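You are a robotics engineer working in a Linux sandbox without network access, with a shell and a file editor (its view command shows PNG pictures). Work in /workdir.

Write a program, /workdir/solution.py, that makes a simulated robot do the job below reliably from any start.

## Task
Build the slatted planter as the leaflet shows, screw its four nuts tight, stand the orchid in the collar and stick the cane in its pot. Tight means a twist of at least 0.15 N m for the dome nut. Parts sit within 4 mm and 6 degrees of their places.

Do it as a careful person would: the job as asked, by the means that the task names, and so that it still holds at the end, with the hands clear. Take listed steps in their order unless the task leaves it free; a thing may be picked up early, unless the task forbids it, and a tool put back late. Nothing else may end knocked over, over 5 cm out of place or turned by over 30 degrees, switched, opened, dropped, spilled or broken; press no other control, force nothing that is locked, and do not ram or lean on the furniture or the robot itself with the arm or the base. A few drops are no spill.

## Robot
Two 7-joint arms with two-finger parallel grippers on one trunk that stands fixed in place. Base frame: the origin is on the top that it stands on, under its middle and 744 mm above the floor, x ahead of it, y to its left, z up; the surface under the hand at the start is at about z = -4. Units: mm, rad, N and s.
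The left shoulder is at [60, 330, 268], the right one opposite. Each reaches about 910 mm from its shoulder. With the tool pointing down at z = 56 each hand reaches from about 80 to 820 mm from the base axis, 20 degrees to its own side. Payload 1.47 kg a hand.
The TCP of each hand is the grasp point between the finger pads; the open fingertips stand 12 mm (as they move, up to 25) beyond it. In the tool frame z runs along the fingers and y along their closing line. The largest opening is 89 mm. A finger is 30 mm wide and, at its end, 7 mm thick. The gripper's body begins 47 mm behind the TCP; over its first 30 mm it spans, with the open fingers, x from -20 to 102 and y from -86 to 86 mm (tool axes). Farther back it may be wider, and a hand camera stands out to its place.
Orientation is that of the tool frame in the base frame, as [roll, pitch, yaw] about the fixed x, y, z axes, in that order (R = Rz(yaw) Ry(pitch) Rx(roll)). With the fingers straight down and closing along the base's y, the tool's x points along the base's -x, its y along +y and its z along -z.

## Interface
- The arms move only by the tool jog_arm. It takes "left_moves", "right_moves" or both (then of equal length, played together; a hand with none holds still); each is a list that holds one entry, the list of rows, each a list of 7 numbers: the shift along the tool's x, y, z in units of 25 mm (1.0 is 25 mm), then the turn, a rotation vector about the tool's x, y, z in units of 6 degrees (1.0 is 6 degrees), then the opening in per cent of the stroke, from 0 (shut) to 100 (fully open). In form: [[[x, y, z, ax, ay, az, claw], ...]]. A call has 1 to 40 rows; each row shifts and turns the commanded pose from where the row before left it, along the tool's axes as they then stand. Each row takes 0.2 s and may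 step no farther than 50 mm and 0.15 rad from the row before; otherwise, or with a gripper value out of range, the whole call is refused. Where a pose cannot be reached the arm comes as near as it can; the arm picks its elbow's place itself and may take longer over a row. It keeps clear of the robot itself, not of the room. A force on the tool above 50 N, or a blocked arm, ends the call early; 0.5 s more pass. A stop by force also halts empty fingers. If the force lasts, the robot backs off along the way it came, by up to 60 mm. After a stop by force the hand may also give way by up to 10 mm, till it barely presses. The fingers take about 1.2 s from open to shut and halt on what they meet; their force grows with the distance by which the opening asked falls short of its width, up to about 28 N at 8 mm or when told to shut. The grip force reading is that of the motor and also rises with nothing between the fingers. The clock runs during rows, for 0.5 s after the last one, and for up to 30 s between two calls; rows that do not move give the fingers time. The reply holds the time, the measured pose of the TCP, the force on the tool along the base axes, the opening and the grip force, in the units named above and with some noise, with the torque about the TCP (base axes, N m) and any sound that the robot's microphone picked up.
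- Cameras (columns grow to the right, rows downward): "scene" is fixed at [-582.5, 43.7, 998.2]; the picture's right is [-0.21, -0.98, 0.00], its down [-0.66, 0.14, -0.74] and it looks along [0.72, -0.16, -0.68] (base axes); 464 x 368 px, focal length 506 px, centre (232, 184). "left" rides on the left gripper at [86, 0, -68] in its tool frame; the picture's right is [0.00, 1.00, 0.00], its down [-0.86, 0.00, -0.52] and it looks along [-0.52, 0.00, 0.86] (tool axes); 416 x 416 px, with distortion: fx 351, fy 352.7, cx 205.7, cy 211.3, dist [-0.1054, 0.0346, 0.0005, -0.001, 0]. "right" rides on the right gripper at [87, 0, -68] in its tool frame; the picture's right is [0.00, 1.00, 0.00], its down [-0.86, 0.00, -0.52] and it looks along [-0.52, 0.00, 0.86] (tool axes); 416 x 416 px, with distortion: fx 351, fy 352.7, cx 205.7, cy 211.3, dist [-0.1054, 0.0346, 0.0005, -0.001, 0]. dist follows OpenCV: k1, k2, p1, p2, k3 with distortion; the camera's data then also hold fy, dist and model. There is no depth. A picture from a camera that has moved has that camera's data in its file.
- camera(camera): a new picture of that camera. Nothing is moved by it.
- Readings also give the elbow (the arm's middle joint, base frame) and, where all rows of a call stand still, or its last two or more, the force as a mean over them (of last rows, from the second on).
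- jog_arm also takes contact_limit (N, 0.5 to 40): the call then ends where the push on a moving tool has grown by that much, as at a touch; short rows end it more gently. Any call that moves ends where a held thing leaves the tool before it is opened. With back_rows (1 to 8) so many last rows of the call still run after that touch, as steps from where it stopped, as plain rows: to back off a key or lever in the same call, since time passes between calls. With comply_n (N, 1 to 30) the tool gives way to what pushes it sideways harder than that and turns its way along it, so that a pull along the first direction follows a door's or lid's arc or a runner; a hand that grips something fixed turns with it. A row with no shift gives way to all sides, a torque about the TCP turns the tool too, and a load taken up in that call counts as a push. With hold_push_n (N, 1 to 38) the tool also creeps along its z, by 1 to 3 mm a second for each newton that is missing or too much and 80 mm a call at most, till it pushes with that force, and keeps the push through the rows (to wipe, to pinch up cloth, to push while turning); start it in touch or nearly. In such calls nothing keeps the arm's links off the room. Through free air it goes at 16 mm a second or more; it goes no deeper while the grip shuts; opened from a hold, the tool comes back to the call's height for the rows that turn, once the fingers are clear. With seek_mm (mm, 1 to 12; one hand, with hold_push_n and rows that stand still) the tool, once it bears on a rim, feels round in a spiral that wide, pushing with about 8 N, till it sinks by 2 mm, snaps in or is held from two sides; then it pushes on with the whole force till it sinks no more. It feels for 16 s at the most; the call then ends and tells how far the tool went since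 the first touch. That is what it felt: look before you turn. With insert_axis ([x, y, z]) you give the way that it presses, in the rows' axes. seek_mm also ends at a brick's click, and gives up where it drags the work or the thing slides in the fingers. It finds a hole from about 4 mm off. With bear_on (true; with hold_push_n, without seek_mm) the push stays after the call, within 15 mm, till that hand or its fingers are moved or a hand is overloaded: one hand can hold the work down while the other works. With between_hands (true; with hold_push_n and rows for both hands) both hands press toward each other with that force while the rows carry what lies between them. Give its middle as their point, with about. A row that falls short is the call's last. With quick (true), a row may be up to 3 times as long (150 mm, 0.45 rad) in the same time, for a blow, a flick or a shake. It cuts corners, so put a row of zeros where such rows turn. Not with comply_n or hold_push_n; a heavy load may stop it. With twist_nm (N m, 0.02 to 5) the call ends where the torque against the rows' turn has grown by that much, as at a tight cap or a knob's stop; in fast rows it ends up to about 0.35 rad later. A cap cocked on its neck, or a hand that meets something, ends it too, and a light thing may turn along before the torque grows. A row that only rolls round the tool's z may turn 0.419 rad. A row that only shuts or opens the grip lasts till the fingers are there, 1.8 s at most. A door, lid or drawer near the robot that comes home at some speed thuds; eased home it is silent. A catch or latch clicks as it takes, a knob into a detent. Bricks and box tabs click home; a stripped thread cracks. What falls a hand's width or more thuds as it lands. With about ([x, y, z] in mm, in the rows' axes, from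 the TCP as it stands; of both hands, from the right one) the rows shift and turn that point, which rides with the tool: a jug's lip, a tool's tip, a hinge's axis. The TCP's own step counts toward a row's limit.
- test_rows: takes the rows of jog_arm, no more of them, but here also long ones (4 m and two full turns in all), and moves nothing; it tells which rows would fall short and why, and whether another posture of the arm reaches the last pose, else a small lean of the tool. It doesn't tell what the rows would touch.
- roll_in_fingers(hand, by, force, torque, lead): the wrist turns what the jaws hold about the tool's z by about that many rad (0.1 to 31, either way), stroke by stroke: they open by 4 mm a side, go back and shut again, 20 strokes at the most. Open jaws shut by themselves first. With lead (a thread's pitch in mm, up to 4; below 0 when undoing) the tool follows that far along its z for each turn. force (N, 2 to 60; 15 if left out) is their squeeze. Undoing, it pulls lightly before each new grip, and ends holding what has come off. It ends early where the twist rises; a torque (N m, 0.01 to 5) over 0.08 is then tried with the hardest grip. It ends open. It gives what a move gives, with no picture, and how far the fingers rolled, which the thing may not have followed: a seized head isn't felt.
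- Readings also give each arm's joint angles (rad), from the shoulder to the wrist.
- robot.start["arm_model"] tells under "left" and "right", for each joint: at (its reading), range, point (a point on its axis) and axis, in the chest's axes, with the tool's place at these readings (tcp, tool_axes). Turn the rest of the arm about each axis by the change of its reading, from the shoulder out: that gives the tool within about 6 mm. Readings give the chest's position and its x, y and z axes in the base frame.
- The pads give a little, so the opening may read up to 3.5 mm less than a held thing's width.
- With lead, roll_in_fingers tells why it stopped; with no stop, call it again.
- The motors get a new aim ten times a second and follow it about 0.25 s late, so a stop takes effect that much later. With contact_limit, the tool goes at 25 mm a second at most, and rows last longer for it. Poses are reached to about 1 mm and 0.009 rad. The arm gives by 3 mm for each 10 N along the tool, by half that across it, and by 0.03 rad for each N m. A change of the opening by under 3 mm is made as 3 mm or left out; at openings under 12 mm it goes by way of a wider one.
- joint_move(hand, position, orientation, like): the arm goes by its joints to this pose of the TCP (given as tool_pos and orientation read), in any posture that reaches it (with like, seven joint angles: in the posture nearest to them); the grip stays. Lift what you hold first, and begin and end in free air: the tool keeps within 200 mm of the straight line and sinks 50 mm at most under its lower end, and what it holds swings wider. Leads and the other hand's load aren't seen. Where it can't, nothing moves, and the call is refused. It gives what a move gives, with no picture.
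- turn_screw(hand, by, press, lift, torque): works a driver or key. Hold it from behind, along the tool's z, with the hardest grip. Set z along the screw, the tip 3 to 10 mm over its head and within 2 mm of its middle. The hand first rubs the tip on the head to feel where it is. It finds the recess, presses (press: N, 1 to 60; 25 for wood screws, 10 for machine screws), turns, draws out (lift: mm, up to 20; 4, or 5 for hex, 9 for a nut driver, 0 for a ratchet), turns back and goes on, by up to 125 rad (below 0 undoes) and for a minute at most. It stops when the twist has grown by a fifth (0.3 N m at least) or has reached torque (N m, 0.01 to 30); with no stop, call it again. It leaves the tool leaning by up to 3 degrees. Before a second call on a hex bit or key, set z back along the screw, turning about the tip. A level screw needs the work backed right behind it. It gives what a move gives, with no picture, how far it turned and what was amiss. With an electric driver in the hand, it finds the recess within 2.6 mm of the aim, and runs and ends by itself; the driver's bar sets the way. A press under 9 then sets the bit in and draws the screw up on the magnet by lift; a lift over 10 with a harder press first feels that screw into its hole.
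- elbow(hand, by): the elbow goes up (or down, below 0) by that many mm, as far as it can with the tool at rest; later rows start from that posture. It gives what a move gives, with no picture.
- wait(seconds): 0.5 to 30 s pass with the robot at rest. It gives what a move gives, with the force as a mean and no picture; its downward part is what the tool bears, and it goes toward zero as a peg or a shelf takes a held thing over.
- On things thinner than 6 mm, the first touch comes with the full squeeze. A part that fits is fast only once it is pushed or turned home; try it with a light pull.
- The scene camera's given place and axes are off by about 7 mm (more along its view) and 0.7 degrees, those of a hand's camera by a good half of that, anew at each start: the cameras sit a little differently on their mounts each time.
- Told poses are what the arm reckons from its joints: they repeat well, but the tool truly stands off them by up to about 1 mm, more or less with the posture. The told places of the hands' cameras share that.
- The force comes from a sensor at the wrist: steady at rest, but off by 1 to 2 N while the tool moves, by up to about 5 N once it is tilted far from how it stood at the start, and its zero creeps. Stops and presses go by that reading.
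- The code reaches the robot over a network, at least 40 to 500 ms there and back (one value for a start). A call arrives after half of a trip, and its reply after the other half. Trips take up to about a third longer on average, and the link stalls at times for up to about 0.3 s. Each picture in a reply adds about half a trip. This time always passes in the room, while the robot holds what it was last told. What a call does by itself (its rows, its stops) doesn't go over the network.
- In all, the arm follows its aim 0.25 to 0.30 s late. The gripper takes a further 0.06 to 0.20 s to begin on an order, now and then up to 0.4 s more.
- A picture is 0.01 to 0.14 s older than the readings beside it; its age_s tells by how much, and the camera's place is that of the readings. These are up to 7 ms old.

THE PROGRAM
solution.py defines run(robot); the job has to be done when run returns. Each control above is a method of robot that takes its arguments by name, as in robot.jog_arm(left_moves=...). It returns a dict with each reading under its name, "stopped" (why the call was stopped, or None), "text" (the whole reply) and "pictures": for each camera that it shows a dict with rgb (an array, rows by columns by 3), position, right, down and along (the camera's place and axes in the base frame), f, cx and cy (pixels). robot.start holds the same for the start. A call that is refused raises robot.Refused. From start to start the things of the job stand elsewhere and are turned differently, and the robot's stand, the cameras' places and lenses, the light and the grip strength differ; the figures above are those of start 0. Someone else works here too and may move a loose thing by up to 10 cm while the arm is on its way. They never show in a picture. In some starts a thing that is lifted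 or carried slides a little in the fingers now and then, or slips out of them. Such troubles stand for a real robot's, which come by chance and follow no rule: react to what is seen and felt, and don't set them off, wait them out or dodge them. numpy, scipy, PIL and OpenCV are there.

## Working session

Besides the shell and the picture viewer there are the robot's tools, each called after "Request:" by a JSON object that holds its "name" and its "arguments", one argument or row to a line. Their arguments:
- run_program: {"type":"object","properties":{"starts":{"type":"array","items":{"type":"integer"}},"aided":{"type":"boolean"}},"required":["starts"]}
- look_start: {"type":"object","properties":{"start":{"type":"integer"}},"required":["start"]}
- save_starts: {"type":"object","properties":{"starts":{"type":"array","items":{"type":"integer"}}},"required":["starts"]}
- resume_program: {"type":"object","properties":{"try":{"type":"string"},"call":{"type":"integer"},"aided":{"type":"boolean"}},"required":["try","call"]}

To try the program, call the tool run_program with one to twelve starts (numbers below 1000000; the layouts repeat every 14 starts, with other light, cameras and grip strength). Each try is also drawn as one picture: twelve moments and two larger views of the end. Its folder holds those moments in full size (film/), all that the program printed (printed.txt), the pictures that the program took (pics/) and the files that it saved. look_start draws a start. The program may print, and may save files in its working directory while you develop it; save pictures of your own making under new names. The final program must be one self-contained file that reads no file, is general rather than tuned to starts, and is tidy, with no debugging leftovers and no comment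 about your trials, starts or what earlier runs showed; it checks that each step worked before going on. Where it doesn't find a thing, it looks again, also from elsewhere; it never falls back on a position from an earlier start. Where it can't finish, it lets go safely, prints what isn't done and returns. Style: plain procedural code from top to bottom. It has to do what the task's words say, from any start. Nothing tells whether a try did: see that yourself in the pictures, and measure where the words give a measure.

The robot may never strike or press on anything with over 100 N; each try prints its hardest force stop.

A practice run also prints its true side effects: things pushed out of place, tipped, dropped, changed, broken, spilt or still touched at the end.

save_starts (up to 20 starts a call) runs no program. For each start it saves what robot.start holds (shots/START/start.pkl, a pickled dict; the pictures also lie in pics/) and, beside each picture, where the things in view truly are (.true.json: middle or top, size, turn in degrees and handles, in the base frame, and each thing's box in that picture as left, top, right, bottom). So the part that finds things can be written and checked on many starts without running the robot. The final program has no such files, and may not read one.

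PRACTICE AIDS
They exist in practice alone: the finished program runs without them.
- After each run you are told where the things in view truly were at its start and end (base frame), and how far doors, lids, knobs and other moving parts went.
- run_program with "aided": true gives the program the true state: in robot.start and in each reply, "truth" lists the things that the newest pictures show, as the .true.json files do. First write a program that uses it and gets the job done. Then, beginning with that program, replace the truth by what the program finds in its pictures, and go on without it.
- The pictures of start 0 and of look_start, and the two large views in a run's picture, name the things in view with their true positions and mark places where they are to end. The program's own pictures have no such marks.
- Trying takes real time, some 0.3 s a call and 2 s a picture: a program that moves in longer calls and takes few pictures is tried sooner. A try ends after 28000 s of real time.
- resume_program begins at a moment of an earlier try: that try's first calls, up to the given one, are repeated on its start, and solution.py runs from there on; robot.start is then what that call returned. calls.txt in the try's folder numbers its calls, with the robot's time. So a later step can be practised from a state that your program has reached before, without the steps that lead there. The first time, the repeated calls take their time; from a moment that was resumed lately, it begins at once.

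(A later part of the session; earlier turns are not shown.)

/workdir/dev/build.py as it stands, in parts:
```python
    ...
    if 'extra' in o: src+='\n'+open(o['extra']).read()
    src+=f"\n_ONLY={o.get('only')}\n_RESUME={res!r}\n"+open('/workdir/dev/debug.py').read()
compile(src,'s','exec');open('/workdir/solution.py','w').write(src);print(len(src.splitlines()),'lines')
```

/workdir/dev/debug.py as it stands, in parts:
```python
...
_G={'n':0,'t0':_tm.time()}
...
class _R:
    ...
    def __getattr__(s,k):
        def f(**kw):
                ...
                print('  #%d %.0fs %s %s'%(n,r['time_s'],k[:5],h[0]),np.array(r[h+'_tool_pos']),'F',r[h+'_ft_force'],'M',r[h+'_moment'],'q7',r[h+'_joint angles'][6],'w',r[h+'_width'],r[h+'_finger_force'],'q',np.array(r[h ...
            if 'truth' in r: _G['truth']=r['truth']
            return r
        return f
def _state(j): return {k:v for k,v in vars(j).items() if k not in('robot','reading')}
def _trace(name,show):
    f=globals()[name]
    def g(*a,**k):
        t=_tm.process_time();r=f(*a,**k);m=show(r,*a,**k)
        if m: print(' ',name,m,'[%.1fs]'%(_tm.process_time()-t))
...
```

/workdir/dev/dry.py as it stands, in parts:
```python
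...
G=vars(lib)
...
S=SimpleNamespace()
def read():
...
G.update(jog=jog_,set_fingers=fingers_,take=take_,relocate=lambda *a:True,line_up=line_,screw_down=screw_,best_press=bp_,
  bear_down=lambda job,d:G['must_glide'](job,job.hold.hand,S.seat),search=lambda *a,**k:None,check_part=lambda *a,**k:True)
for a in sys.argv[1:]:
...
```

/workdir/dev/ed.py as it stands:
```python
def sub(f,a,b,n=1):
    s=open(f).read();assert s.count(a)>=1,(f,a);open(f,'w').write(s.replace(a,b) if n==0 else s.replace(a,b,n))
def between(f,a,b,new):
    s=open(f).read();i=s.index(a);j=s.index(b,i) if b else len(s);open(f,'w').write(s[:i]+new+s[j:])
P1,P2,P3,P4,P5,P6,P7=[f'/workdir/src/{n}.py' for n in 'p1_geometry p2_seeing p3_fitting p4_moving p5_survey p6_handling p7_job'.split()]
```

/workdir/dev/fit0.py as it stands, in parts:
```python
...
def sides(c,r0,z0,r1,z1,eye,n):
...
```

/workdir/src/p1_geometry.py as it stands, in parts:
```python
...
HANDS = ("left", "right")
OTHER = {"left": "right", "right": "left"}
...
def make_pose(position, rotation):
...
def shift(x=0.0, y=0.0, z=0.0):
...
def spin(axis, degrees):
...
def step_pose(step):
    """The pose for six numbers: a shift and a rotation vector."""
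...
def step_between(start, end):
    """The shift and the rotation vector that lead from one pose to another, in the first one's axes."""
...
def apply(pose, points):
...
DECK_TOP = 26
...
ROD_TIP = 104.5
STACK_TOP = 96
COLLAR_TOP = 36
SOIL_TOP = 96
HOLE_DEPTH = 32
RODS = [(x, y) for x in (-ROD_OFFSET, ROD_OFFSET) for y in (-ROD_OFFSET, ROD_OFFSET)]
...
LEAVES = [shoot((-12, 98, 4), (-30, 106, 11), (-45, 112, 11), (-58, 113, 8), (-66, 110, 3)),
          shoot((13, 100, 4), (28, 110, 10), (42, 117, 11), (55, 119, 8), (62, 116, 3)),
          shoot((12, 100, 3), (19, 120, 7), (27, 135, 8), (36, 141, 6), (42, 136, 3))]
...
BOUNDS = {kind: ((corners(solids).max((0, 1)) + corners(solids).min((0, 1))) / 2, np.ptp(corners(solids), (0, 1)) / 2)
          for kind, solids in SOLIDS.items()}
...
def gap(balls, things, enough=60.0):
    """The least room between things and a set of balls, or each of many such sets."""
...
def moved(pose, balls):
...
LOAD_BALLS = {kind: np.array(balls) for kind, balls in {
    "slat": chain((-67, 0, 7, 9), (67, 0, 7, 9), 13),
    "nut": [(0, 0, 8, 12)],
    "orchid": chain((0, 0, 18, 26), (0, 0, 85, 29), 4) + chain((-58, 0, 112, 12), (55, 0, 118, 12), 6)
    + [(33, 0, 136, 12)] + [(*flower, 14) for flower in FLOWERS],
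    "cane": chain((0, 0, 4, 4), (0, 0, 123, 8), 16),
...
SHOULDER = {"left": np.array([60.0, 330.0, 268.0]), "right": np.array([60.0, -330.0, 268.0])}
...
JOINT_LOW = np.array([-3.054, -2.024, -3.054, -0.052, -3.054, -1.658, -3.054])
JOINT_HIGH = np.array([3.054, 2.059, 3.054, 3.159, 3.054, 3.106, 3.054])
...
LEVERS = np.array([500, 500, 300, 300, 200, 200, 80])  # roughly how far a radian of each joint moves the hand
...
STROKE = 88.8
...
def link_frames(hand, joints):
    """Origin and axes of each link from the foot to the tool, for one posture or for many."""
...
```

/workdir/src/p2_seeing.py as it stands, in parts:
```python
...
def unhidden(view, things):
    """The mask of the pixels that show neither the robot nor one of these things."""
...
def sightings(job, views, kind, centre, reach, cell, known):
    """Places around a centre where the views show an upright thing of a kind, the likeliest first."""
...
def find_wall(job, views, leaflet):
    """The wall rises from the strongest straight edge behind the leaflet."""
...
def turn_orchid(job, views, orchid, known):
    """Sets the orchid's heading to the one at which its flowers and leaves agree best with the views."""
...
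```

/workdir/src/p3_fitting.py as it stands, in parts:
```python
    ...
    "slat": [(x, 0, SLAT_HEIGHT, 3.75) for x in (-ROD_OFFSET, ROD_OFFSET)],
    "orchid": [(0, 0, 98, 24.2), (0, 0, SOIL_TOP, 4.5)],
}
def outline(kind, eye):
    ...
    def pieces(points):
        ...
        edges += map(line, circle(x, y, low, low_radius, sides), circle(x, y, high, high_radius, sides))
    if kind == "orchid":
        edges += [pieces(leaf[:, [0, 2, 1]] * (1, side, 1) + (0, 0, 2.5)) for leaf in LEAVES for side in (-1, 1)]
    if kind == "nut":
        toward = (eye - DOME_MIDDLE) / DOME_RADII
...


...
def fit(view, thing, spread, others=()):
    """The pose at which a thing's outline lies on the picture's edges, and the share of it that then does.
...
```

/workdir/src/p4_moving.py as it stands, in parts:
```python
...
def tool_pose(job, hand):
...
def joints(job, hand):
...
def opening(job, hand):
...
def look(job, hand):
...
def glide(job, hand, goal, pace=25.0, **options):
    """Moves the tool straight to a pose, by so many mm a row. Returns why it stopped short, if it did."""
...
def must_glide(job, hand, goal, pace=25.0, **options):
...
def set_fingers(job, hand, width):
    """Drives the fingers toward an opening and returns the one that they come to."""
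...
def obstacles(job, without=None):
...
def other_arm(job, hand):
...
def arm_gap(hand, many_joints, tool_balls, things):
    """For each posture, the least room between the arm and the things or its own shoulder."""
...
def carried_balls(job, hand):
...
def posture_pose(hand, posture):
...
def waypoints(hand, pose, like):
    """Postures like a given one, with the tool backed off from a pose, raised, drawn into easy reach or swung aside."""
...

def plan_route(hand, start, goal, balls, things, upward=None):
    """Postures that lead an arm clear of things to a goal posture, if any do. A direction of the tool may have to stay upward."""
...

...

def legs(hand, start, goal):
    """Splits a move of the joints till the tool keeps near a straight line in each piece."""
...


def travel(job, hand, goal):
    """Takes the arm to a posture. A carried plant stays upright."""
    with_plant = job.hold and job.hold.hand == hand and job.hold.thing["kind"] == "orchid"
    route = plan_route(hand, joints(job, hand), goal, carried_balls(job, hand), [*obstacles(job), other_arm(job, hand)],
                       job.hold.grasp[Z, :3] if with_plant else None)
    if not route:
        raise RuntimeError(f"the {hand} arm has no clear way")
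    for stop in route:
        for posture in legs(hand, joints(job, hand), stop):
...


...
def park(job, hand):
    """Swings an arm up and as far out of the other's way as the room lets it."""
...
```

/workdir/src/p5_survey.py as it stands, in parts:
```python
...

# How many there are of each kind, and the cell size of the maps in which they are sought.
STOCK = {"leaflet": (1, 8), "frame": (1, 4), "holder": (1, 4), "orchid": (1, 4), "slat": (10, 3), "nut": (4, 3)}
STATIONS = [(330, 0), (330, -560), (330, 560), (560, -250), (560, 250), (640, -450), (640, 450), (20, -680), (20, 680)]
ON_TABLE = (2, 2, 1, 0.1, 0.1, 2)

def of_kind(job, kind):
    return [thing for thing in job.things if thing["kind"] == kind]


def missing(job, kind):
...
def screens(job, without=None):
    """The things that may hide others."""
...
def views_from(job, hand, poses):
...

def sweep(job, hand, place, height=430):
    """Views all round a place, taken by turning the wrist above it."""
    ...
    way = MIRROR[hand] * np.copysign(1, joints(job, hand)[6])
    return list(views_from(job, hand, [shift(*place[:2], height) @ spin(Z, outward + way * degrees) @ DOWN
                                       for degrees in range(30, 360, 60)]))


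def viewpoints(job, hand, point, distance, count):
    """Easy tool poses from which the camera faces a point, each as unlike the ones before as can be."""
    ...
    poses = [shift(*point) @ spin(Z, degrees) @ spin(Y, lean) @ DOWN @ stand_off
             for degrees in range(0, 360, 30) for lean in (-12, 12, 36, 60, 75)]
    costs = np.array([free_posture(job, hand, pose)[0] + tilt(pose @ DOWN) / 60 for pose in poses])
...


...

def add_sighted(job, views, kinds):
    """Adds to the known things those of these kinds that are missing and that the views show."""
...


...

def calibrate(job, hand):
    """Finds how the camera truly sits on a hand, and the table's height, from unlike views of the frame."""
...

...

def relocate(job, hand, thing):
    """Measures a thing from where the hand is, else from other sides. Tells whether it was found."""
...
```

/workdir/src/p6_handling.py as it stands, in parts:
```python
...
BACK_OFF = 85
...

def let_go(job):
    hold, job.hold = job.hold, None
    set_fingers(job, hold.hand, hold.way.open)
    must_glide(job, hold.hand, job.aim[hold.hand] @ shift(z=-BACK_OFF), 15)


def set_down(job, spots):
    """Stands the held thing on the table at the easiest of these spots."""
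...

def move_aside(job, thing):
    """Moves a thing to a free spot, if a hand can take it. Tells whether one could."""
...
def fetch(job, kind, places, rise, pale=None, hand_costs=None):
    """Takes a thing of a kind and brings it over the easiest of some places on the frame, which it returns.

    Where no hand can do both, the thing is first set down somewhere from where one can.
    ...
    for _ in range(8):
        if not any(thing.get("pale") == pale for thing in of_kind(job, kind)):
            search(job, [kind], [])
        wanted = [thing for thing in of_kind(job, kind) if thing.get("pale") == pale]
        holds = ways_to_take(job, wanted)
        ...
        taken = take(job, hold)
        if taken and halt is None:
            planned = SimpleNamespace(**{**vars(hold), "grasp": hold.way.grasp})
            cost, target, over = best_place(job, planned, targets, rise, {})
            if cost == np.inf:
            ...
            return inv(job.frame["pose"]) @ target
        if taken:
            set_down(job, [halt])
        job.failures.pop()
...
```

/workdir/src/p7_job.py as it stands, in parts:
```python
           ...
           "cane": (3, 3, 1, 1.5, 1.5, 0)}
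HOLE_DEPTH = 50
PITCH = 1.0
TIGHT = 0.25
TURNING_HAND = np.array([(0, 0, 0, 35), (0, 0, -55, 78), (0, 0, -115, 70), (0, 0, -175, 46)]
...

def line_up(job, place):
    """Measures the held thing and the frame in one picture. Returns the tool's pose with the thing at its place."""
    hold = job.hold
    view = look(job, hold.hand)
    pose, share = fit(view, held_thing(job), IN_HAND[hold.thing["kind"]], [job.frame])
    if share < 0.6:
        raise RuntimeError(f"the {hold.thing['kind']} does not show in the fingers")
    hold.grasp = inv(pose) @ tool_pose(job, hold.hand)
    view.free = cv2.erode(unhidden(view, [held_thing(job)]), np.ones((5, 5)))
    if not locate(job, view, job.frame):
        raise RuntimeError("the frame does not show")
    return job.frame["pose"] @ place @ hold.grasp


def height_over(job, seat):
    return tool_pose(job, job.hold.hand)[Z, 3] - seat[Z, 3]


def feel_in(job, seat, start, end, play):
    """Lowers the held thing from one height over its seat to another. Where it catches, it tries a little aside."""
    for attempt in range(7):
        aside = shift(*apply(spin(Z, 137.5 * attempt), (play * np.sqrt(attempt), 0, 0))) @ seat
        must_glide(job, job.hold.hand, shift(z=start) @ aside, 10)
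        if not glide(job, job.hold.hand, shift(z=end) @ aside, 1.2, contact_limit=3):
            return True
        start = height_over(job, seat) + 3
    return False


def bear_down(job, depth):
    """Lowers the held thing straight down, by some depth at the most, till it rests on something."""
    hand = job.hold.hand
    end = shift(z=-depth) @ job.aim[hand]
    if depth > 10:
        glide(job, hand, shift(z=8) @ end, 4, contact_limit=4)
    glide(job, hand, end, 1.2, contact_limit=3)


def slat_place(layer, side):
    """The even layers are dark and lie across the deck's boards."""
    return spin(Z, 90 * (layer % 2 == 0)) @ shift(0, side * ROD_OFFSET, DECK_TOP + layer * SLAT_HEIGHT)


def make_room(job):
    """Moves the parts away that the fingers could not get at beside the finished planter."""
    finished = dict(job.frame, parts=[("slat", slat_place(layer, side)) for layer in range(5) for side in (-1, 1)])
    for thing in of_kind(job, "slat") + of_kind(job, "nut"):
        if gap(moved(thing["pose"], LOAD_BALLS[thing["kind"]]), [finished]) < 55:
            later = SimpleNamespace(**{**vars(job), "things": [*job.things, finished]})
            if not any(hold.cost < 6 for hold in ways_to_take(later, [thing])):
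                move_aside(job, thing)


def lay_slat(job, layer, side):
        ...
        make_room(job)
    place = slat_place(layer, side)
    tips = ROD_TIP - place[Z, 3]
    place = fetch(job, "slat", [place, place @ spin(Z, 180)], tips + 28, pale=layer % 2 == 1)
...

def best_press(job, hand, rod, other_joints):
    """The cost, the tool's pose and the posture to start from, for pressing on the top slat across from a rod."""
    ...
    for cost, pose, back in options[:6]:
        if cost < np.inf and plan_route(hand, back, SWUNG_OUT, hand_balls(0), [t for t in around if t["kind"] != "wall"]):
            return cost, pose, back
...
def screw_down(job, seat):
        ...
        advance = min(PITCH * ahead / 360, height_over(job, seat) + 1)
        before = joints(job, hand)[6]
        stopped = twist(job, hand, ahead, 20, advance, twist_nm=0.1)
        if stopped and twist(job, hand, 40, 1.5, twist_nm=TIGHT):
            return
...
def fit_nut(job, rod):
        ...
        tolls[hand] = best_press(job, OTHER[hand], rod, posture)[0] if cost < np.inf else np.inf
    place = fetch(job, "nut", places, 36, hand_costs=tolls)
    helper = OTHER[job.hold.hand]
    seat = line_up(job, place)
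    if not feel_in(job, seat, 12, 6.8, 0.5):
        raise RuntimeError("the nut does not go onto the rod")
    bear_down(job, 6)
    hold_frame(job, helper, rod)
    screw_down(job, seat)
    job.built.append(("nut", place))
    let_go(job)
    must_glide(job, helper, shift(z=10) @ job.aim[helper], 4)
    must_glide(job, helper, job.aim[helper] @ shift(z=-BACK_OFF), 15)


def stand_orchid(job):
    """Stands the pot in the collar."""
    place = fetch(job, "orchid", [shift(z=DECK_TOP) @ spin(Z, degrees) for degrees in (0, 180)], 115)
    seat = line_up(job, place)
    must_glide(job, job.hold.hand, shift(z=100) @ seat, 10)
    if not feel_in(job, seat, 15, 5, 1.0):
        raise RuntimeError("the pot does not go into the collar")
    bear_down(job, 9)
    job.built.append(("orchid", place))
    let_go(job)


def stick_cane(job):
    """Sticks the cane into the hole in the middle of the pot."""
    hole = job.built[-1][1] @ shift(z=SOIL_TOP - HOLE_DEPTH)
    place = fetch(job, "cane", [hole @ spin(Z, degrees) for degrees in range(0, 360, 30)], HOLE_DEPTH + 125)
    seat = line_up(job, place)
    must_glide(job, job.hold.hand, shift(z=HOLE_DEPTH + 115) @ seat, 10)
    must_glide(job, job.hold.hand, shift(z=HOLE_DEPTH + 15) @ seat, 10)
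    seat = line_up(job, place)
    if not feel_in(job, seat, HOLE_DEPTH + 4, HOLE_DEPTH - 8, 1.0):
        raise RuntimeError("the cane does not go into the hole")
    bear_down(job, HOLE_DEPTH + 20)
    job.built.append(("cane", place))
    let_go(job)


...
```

View /workdir/dev/v.png

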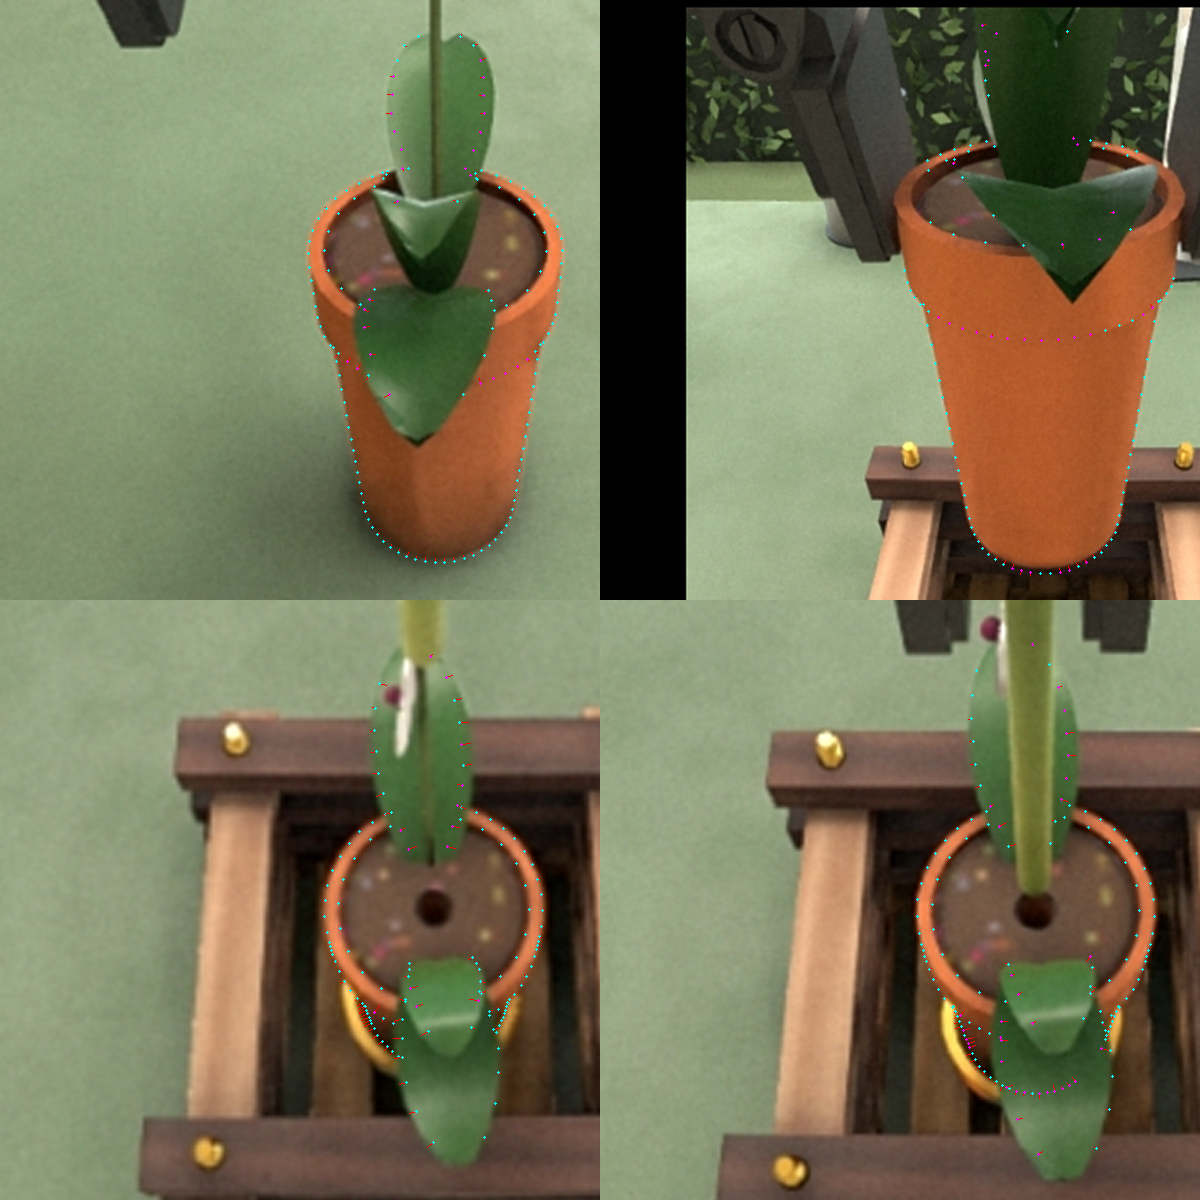

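```bash
cd /workdir/dev; cat > e.py <<'E'
from ed import *
sub(P3,'''    if kind == "orchid":
        edges += [pieces(leaf[:, [0, 2, 1]] * (1, side, 1) + (0, 0, 2.5)) for leaf in LEAVES for side in (-1, 1)]
''','')
sub(P3,'[(0, 0, 98, 24.2), (0, 0, SOIL_TOP, 4.5)]','[(0, 0, 98, 24.2)]')
between(P4,'def plan_route(','def legs(','''def plan_route(hand, start, goal, balls, things, margin, upward=None):
    """Postures that lead an arm to a goal posture with a margin round all things, if any do.

    A direction of the tool may have to stay upward.
    """
    ends = np.array([start, goal])
    room_at_ends = np.minimum(arm_gap(hand, ends, balls, things) - 2, margin)

    def clear(first, second):
        path = np.linspace(first, second, int(abs(second - first) @ LEVERS / min(20, 2 * margin)) + 2)
        if upward is not None and (link_frames(hand, path)[-1][1] @ upward)[:, Z].min() < 0.9:
            return False
        needed = np.minimum(max(margin, 12), (room_at_ends + abs(path[:, None] - ends) @ LEVERS / 25).min(1))
        return all(np.all(arm_gap(hand, path[::skip], balls, things) > needed[::skip]) for skip in (6, 1))

    if clear(start, goal):
        return [goal]
    first, middle, last = (posture_pose(hand, posture) for posture in (start, ends.mean(0), goal))
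    halfway = make_pose(middle[:3, 3], (first @ step_pose(step_between(first, last) / 2))[:3, :3])
    about_turn = make_pose(middle[:3, 3], (spin(Z, 180) @ halfway)[:3, :3])
    seeds = [(first, start), (last, goal), (halfway, ends.mean(0)), (about_turn, ends.mean(0))]
    stops = np.vstack([ends, *(stop for pose, like in seeds for stop in waypoints(hand, pose, like))])
    if margin < 20:
        scattered = ends[:, None] + np.random.default_rng(0).normal(size=(2, 60, 7)) * 60 / LEVERS
        stops = np.vstack([stops, *np.clip(scattered, JOINT_LOW + 0.1, JOINT_HIGH - 0.1)])
    lengths = norm((stops[:, None] - stops) * LEVERS, axis=2) + 80
    cramped = 2 + np.flatnonzero(arm_gap(hand, stops, balls, things)[2:] < max(room_at_ends.min(), 10))
    lengths[cramped], passable = np.inf, set()
    for _ in range(400):
        distances, before = dijkstra(lengths, indices=0, return_predecessors=True)
        if distances[1] == np.inf:
            break
        route = [1]
        while route[0]:
            route.insert(0, before[route[0]])
        for leg in zip(route, route[1:]):
            if leg not in passable and not clear(*stops[list(leg)]):
                lengths[leg] = np.inf
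                break
            passable.add(leg)
        else:
            return list(stops[route[1:]])
    return []


''')
sub(P4,'''    route = plan_route(hand, joints(job, hand), goal, carried_balls(job, hand), [*obstacles(job), other_arm(job, hand)],
                       job.hold.grasp[Z, :3] if with_plant else None)
    if not route:
        raise RuntimeError(f"the {hand} arm has no clear way")
''','''    upward, around = job.hold.grasp[Z, :3] if with_plant else None, [*obstacles(job), other_arm(job, hand)]
    for margin in (30, 12, 4):
        route = plan_route(hand, joints(job, hand), goal, carried_balls(job, hand), around, margin, upward)
        if route:
            break
    else:
        raise RuntimeError(f"the {hand} arm has no clear way")
''')
between(P5,'# How many','def of_kind','''# For each kind: how many there are, the cell size of the maps in which they are sought, and the score of a sure sighting.
STOCK = {"leaflet": (1, 8, 0.4), "frame": (1, 4, 0.42), "holder": (1, 4, 0.53), "orchid": (1, 4, 0.55),
         "slat": (10, 3, 0.5), "nut": (4, 3, 0.46)}
SLICES = [(350, 0), (350, -450), (350, 450), (700, -250), (700, 250), (50, -650), (50, 650), (550, -750), (550, 750),
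          (900, 0), (100, 0), (200, -900), (200, 900)]
ON_TABLE = (2, 2, 1, 0.1, 0.1, 2)


''')
sub(P5,'SLICES','STATIONS')
sub(P5,'def sweep(job, hand, place, height=430):','def sweep(job, hand, place):')
sub(P5,'shift(*place[:2], height) @ spin(Z, outward','shift(*place[:2], 430) @ spin(Z, outward')
sub(P5,'def viewpoints(job, hand, point, distance, count):','def viewpoints(job, hand, point, distance, count, leans=(-12, 12, 36, 60, 75)):')
sub(P5,'for lean in (-12, 12, 36, 60, 75)]','for lean in leans]')
between(P5,'def add_sighted(','def calibrate(','''def adopt(job, views, thing):
    """Adds a sighted thing to the known ones, with what belongs to it."""
    if thing["kind"] == "leaflet":
        thing["parts"] = [("sheet", spin(Y, 30))]
        sharpen(views, thing, (6, 10, 2, 0.1, 0.1, 1.5))
        job.things.append(find_wall(job, views, thing))
    elif thing["kind"] == "frame":
        job.frame, thing["parts"] = thing, job.built
    elif thing["kind"] == "holder" and not of_kind(job, "cane"):
        job.things.append({"kind": "cane", "pose": shift(*apply(thing["pose"], (0, 0, 3)))})
    elif thing["kind"] == "orchid":
        turn_orchid(job, views, thing, screens(job))
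    elif thing["kind"] == "slat":
        thing["pale"] = is_pale(job, views, thing)
    job.things.append(thing)


def add_sighted(job, views, kinds):
    """Adopts the missing things of these kinds that the views surely show. Returns the places of doubtful ones."""
    doubtful = []
    for kind in kinds:
        _, cell, sure = STOCK[kind]
        wanted = missing(job, kind)
        if wanted > 0 and views:
            for thing in sightings(job, views, kind, np.array([250, 0]), 950, cell, screens(job))[:wanted]:
                if thing["score"] > sure:
                    adopt(job, views, thing)
                else:
                    doubtful.append(thing["pose"][:2, 3])
    return doubtful


def views_of(job, place):
    """Two views of a place on the table, from high enough to clear whatever may stand there."""
    for hand in sorted(HANDS, key=lambda each: abs(norm(place - SHOULDER[each][:2]) - 500)):
        park(job, OTHER[hand])
        set_fingers(job, hand, STROKE)
        views = list(views_from(job, hand, viewpoints(job, hand, (*place, job.table), 480, 2, (-12, 12))))
        if views:
            return views
    return []


def search(job, kinds, views):
    """Looks at doubtful sightings, and at one station after another, till nothing of these kinds is missing."""
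    visited = []
    while True:
        places = [place for place in [*add_sighted(job, views, kinds), *np.array(STATIONS)]
                  if all(norm(place - other) > 120 for other in visited)]
        if not places or not any(missing(job, kind) > 0 for kind in kinds):
            return
        visited.append(places[0])
        views += views_of(job, places[0])


def take_stock(job, first):
    """Finds all loose parts anew, beginning at a place."""
    views, places = [], [first, *(thing["pose"][:2, 3] for thing in job.things if thing["kind"] in LOAD_BALLS)]
    while places:
        views += views_of(job, places[0])
        places = [place for place in places if norm(place - places[0]) > 180]
    if not any(locate(job, view, job.frame) for view in views):
        any(locate(job, view, job.frame) for view in views_of(job, job.frame["pose"][:2, 3]))
    job.things = [thing for thing in job.things if thing["kind"] in ("wall", "leaflet", "frame")]
    search(job, STOCK, views)


''')
between(P6,'def set_down(','def move_aside(','''def bear_down(job, depth):
    """Lowers the held thing straight down, by some depth at the most, till it rests on something."""
    hand = job.hold.hand
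    end = shift(z=-depth) @ job.aim[hand]
    if depth > 10:
        glide(job, hand, shift(z=8) @ end, 4, contact_limit=4)
    glide(job, hand, end, 1.2, contact_limit=3)


def set_down(job, spots):
    """Stands the held thing at the easiest of these spots."""
    hold = job.hold
    cost, spot, over = best_place(job, hold, spots, 45, {})
    if cost == np.inf:
        raise RuntimeError(f"there is no room to set the {hold.thing['kind']} down")
    travel(job, hold.hand, over)
    bear_down(job, 48)
    hold.thing["pose"] = spot
    job.things.append(hold.thing)
    let_go(job)


''')
sub(P6,'''    """Takes a thing of a kind and brings it over the easiest of some places on the frame, which it returns.
''','''    """Takes a thing of a kind in such a way that the hand can bring it to one of some places on the frame.
''')
sub(P6,'''        if not any(thing.get("pale") == pale for thing in of_kind(job, kind)):
            search(job, [kind], [])
''','')
between(P6,'''        if taken and halt is None:''','''        if taken:
            set_down''','''        if taken and halt is None:
            return
''')
between(P7,'HOLE_DEPTH = 50','TIGHT','PITCH = 1.0\n')
between(P7,'def line_up(','def height_over','''def line_up(job, place):
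    """Measures the held thing and the frame in one picture. Returns the tool's pose with the thing at its place."""
    hold, kind = job.hold, job.hold.thing["kind"]
    view = look(job, hold.hand)
    for slack in (1, 3):
        pose, share = fit(view, held_thing(job), slack * np.array(IN_HAND[kind]), [job.frame])
        if share > 0.58:
            break
    else:
        raise RuntimeError(f"the {kind} does not show in the fingers")
    hold.grasp = inv(pose) @ tool_pose(job, hold.hand)
    view.free = cv2.erode(unhidden(view, [held_thing(job)]), np.ones((5, 5)))
    if not locate(job, view, job.frame) and not relocate(job, hold.hand, job.frame):
        raise RuntimeError("the frame does not show")
    return job.frame["pose"] @ place @ hold.grasp


def bring(job, places, rise):
    """Takes the held thing over the easiest of some places. Returns that place and the tool's pose at it."""
    hold = job.hold
    planned = SimpleNamespace(**{**vars(hold), "grasp": hold.way.grasp})
    for _ in range(3):
        cost, target, over = best_place(job, planned, [job.frame["pose"] @ place for place in places], rise, {})
        if cost == np.inf:
            break
        travel(job, hold.hand, over)
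        place = inv(job.frame["pose"]) @ target
        seat = line_up(job, place)
        change = step_between(job.aim[hold.hand], shift(z=rise) @ seat)
        if norm(change[:3]) < 12 and norm(change[3:]) < 0.15:
            return place, seat
        planned = hold
    raise RuntimeError(f"the {hold.thing['kind']} cannot be brought to its place")


''')
between(P7,'def bear_down(','def slat_place','''def put_in(job, places, mouth):
    """Lowers the held thing into one of some places on the frame, whose way in begins at a height over them."""
    hand, kind = job.hold.hand, job.hold.thing["kind"]
    rise, entry, play, rest = WAY_IN[kind]
    place, seat = bring(job, places, mouth + rise)
    for attempt in range(3):
        if rise > 50 and not attempt:
            must_glide(job, hand, shift(z=mouth + rise) @ seat, 10)
            must_glide(job, hand, shift(z=mouth + 20) @ seat, 10)
        if attempt or kind == "cane":
            seat = line_up(job, place)
        if feel_in(job, seat, mouth + 4, max(mouth - entry, 3), play):
            bear_down(job, height_over(job, seat) + 2)
            if -2.5 < height_over(job, seat) < rest and holds_on(job):
                job.built.append((kind, place))
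                return
        must_glide(job, hand, shift(z=mouth + 20 - height_over(job, seat)) @ job.aim[hand], 5)
    raise RuntimeError(f"the {kind} does not go into its place")


def confirm(job, hand):
    """Checks by eye that the last part sits in its place."""
    kind, place = job.built.pop()
    for view in views_round(job, hand, job.frame):
        if locate(job, view, dict_frame := dict(job.frame, parts=[*job.built, (kind, place)])):
            job.frame["pose"] = dict_frame["pose"]
            part = {"kind": kind, "pose": job.frame["pose"] @ place}
            pose, share = fit(view, part, (1, 1, 1, 1, 1, 0.3), [job.frame])
            offset = step_between(part["pose"], pose)
            if share > 0.5 and norm(offset[:3]) < 3.5 and norm(offset[3:]) < 0.09:
                job.built.append((kind, place @ shift(*offset[:2] * (kind == "orchid"))))
                return
    raise RuntimeError(f"the {kind} does not show in its place")


''')
between(P7,'''    place = slat_place(layer, side)
    tips''','def best_press','''    places = [slat_place(layer, side) @ spin(Z, degrees) for degrees in (0, 180)]
    mouth = ROD_TIP - places[0][Z, 3]
    fetch(job, "slat", places, mouth + WAY_IN["slat"][0], pale=layer % 2 == 1)
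    put_in(job, places, mouth)
    confirm(job, let_go(job))


''')
sub(P7,'[t for t in around if t["kind"] != "wall"]):','[t for t in around if t["kind"] != "wall"], 20):')
sub(P7,'        before = joints(job, hand)[6]\n','')
sub(P7,'if stopped and twist(job, hand, 40, 1.5, twist_nm=TIGHT):','if stopped and "torque" in (twist(job, hand, 40, 1.5, twist_nm=TIGHT) or ""):')
sub(P7,'''PITCH = 1.0''','''# How high over the way in a thing is lined up, how far it is felt in, by what steps it is tried aside, and how far over
# its place it may come to rest.
WAY_IN = {"slat": (28, 13, 0.35, 2.5), "nut": (28, 1.7, 0.5, 6.8), "orchid": (105, 5, 1.0, 2.5), "cane": (125, 8, 1.0, 3.5)}
PITCH = 1.0''')
between(P7,'''    place = fetch(job, "nut"''',None,'''    fetch(job, "nut", places, 36, hand_costs=tolls)
    helper = OTHER[job.hold.hand]
    put_in(job, places, ROD_TIP - STACK_TOP)
    hold_frame(job, helper, rod)
    screw_down(job, job.frame["pose"] @ job.built[-1][1] @ job.hold.grasp)
    hand = let_go(job)
    must_glide(job, helper, shift(z=10) @ job.aim[helper], 4)
    must_glide(job, helper, job.aim[helper] @ shift(z=-BACK_OFF), 15)
    confirm(job, hand)


def stand_orchid(job):
    """Stands the pot in the collar."""
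    places = [shift(z=DECK_TOP) @ spin(Z, degrees) for degrees in (0, 180)]
    fetch(job, "orchid", places, 115)
    put_in(job, places, COLLAR_TOP - DECK_TOP)
    confirm(job, let_go(job))


def stick_cane(job):
    """Sticks the cane into the hole in the middle of the pot."""
    places = [job.built[-1][1] @ shift(z=SOIL_TOP - HOLE_DEPTH) @ spin(Z, degrees) for degrees in range(0, 360, 30)]
    fetch(job, "cane", places, HOLE_DEPTH + 125)
    put_in(job, places, HOLE_DEPTH)
    confirm(job, let_go(job))


# ---------------------------------------------------------------- the whole job

def empty_hands(job):
    """Puts down what a hand still holds and draws both hands back from the work."""
    if job.hold and holds_on(job):
        hand, thing = job.hold.hand, job.hold.thing
        while gap(moved(held_thing(job)["pose"], LOAD_BALLS[thing["kind"]]), obstacles(job)) < 12:
            must_glide(job, hand, shift(z=20) @ job.aim[hand], 5)
        set_down(job, free_spots(job, thing)[:60:3])
    job.hold = None
    for hand in HANDS:
        if gap(moved(tool_pose(job, hand), carried_balls(job, hand)), obstacles(job)) < 12:
            if opening(job, hand) > 5:
                set_fingers(job, hand, opening(job, hand) + 12 * (job.claw[hand] == 0))
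            must_glide(job, hand, shift(z=3) @ job.aim[hand] @ shift(z=-BACK_OFF), 8)


def recover(job):
    """After a mishap: frees the hands and finds the parts anew."""
    busy = min(HANDS, key=lambda hand: job.aim[hand][Z, 3])
    place = job.aim[busy][:2, 3]
    empty_hands(job)
    take_stock(job, place)


def begin(robot):
    job = SimpleNamespace(robot=robot, reading=robot.start, table=-4.0, table_colour={}, things=[], built=[],
                          frame=None, hold=None, parked=set(), failures=[],
                          mount={hand: np.zeros(6) for hand in HANDS}, claw=dict.fromkeys(HANDS, 100))
    job.aim = {hand: tool_pose(job, hand) for hand in HANDS}
    return job


def list_steps():
    steps = [("finding the parts", survey, ())]
    steps += [(f"a slat of layer {layer + 1}", lay_slat, (layer, side)) for layer in range(5) for side in (-1, 1)]
    steps += [("a nut", fit_nut, (rod,)) for rod in RODS]
    return steps + [("the orchid", stand_orchid, ()), ("the cane", stick_cane, ())]


def attempt(job, name, step, arguments):
    """Tries a step a few times. Tells whether it worked."""
    for count in range(4):
        try:
            if count and name != "finding the parts":
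                recover(job)
            step(job, *arguments)
            return True
        except (RuntimeError, job.robot.Refused) as trouble:
            print(f"Trouble with {name}: {trouble}")
    return False


def run(robot):
    job = begin(robot)
    steps = list_steps()
    while steps and attempt(job, *steps[0]):
        steps.pop(0)
    try:
        empty_hands(job)
        for hand in HANDS:
            park(job, hand)
    except (RuntimeError, robot.Refused) as trouble:
        print(f"Trouble with clearing the hands: {trouble}")
    print("Not done: " + ", ".join(name for name, _, _ in steps) if steps else "The planter is finished.")
''')
between(P5,'def relocate(',None,'''def views_round(job, hand, thing):
    """Views of a thing: from where the hand is, and then, as long as more are wanted, from other sides."""
    yield look(job, hand)
    yield from views_from(job, hand, viewpoints(job, hand, apply(thing["pose"], BOUNDS[thing["kind"]][0]), 380, 3))


def relocate(job, hand, thing):
    return any(locate(job, view, thing) for view in views_round(job, hand, thing))


''')
sub(P6,'''def let_go(job):
    hold''','''def holds_on(job):
    return opening(job, job.hold.hand) > 4


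def let_go(job):
    """Opens the fingers and draws the hand back. Returns which hand it was."""
    hold''')
sub(P6,'''    must_glide(job, hold.hand, job.aim[hold.hand] @ shift(z=-BACK_OFF), 15)
''','''    must_glide(job, hold.hand, job.aim[hold.hand] @ shift(z=-BACK_OFF), 15)
    return hold.hand
''')
E
python3 e.py; python3 - <<'E'
import re
s=open('dry.py').read()
s=s.replace("bear_down=lambda job,d:G['must_glide'](job,job.hold.hand,S.seat),search=lambda *a,**k:None,check_part=lambda *a,**k:True)","bear_down=lambda job,d:G['must_glide'](job,job.hold.hand,shift(z=2.5-d)@job.aim[job.hold.hand]),take_stock=lambda *a,**k:None,confirm=lambda *a,**k:True)")
open('dry.py','w').write(s)
E
(python3 dry.py 0 1 2 3 4 5 6 > /tmp/a.txt 2>&1 & python3 dry.py 7 8 9 10 11 12 13 > /tmp/b.txt 2>&1; wait; cat /tmp/a.txt /tmp/b.txt | grep -v '^   a nut.*\] $')
```

```text
0 r1.2/0[4,4s] r1.2/0[3,2s] r1.2/0[3,2s] r1.2/0[4,1s] r1.2/0[4,3s] r1.3/0[3,1s] r1.8/0[3,1s] r3.2/15[4,1s] r2.3/15[3,1s] r2.9/15[4,1s] 
   the orchid r4.5/65 r1.7/-20[10,4s] 
   the cane r0.9/-20[2,0s] total 31s
1 l1.2/0[5,4s] l1.2/0[3,2s] r1.4/0[6,3s] l1.8/0[6,1s] l1.3/0[3,3s] l1.7/0[4,2s] l1.9/-15[4,1s] r3.5/0[9,1s] r1.3/0[2,1s] r2.1/-15[3,0s] 
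   the orchid r2.2/-20[6,1s] 
   the cane r0.4/0[4,1s] total 30s
2 l1.3/0[4,3s] l1.5/0[4,2s] l1.2/0[4,2s] l1.3/0[3,1s] l1.3/0[4,3s] r1.9/-15[5,1s] r1.4/0[5,1s] r1.7/0[4,1s] r2.6/0[3,1s] l4.3/45[6,1s] 
   the orchid r1.7/-20[6,1s] 
   the cane r0.0/0[4,1s] total 36s
3 l1.2/0[5,3s] l1.3/0[4,2s] l1.2/0[4,3s] l1.3/0[4,2s] l1.3/0[4,2s] r1.5/0[6,1s] r1.7/0[3,1s] r1.3/0[3,1s] r1.7/0[3,1s] l1.7/0[5,1s] 
   the orchid l1.7/-20[6,1s] 
   the cane l0.1/0[3,1s] total 30s
4 l1.2/0[5,4s] l1.3/0[4,2s] l1.3/0[5,2s] l1.5/0[4,1s] l1.4/0[3,2s] l1.8/0[4,1s] l1.2/0[4,1s] r3.2/45[5,0s] r2.1/15[4,1s] l2.3/-15[6,1s] 
   the orchid l4.3/65 r1.9/-20[18,4s] 
   the cane l1.9/30[5,0s] total 29s
5 r1.2/0[5,4s] r1.2/0[3,2s] r1.2/0[5,2s] r1.2/0[5,3s] l1.4/0[5,2s] r1.9/0[5,1s] l1.4/0[7,1s] r3.1/30[5,1s] r1.8/15[3,1s] r3.6/15[4,1s] 
   the orchid r1.8/-20[5,1s] 
   the cane r0.0/0[4,1s] total 39s
6 l1.2/0[4,4s] r1.9/-15[8,3s] r1.7/-15[4,2s] l2.6/30[6,1s] l1.3/0[3,2s] r2.0/-15[7,1s] r1.7/0[4,1s] r3.6/30[4,1s] l1.8/0[5,1s] l4.3/15 r1.9/-15[9,7s] 
   the orchid r1.7/-20[7,1s] 
   the cane r0.1/0[4,1s] total 43s
7 l1.2/0[4,4s] l1.2/0[4,2s] l1.6/0[4,2s] r3.3/-15[6,1s] r1.3/0[2,2s] l1.5/0[5,1s] l3.8/-15[4,1s] r4.7/0[8,1s] r1.8/-15[3,1s] r2.5/15[4,1s] 
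   the orchid r1.8/-20[8,2s] 
   the cane r0.5/0[3,1s] total 29s
8 r1.2/0[4,3s] r1.3/0[4,2s] r1.2/0[4,2s] r1.2/0[4,2s] r1.3/0[4,2s] l1.4/0[5,1s] l1.3/0[4,1s] r3.8/0[8,1s] l1.4/0[5,1s] r2.0/15[6,1s] 
   the orchid r1.8/-20[6,1s] 
   the cane r0.1/0[2,1s] total 27s
9 l1.2/0[4,3s] l1.3/0[4,2s] l1.3/0[4,2s] l1.3/0[3,1s] r1.5/0[6,2s] r1.8/-15[3,1s] l1.5/0[6,1s] r2.0/0[8,5s] r1.8/0[4,1s] r1.3/0[4,1s] 
   the orchid r2.1/-20[6,1s] 
   the cane r0.3/0[3,1s] total 38s
10 l1.4/0 l1.2/0[9,7s] l1.2/0[4,3s] l1.2/0[4,3s] r1.4/0[5,1s] l1.5/0[5,3s] l1.5/0[3,1s] r1.6/0[5,1s] r3.7/15[5,1s] r1.2/0[3,1s] r1.3/0[2,1s] 
   the orchid r1.7/-20[6,1s] 
   the cane r0.1/0[3,1s] total 43s
11 l1.2/0[4,4s] l1.4/0[4,3s] r1.4/0[5,3s] r1.7/-15[4,1s] r1.6/0[4,3s] r1.8/0[3,2s] r3.2/30[3,1s] l3.3/0[7,1s] l1.2/0[3,1s] l3.1/15[4,1s] 
   the orchid r1.8/-20[6,1s] 
   the cane r0.0/0[4,1s] total 41s
12 l1.2/0[4,4s] r1.4/0[6,3s] r1.3/0[4,3s] r1.3/0[4,1s] r1.6/0[3,2s] r1.5/0[3,1s] l2.1/15[7,1s] r3.7/0[8,1s] r1.9/0[4,1s] r3.1/15[4,1s] 
   the orchid r1.9/-20[6,1s] 
   the cane r0.2/0[2,1s] total 31s
13 l2.3/-15 l1.2/0[10,5s] l1.2/0[3,2s] l1.2/0[4,2s] r1.4/0[5,2s] l1.5/0[6,2s] l1.6/0[3,1s] l2.0/-15[4,1s] r2.1/15[6,1s] l2.1/0[6,1s] l1.2/0[3,0s] 
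   the orchid r1.7/-20[5,1s] 
   the cane l0.3/0[5,1s] total 27s
```

```bash
cd /workdir/dev; cat > e.py <<'E'
from ed import *
sub('debug.py',"""            if 'truth' in r: _G['truth']=r['truth']
""","""            if 'truth' in r:
                _G['truth']=r['truth'];K=_G.setdefault('known',list(s.start.get('truth') or []));j=_G['job']
                for t in r['truth']:
                    c=np.array(t['centre'])
                    if j.hold and j.hold.thing['kind'] in t['name'] and h+'_tool_pos' in r and r[j.hold.hand+'_width']>4 and norm(c-r[j.hold.hand+'_tool_pos'])<(90 if 'orchid' in t['name'] else 62): continue
                    if k!='camera' and not any(u['name']==t['name'] and norm(c-u['centre'])<4 for u in K):
                        K.append(t);print('  NEWPOS',t['name'],t['centre'],t['yaw'],t['tilt'],t['size'])
""")
E
python3 e.py; cd ..; python3 dev/build.py dev 'only=[*range(11),15,16]'
```

```text
1643 lines
```

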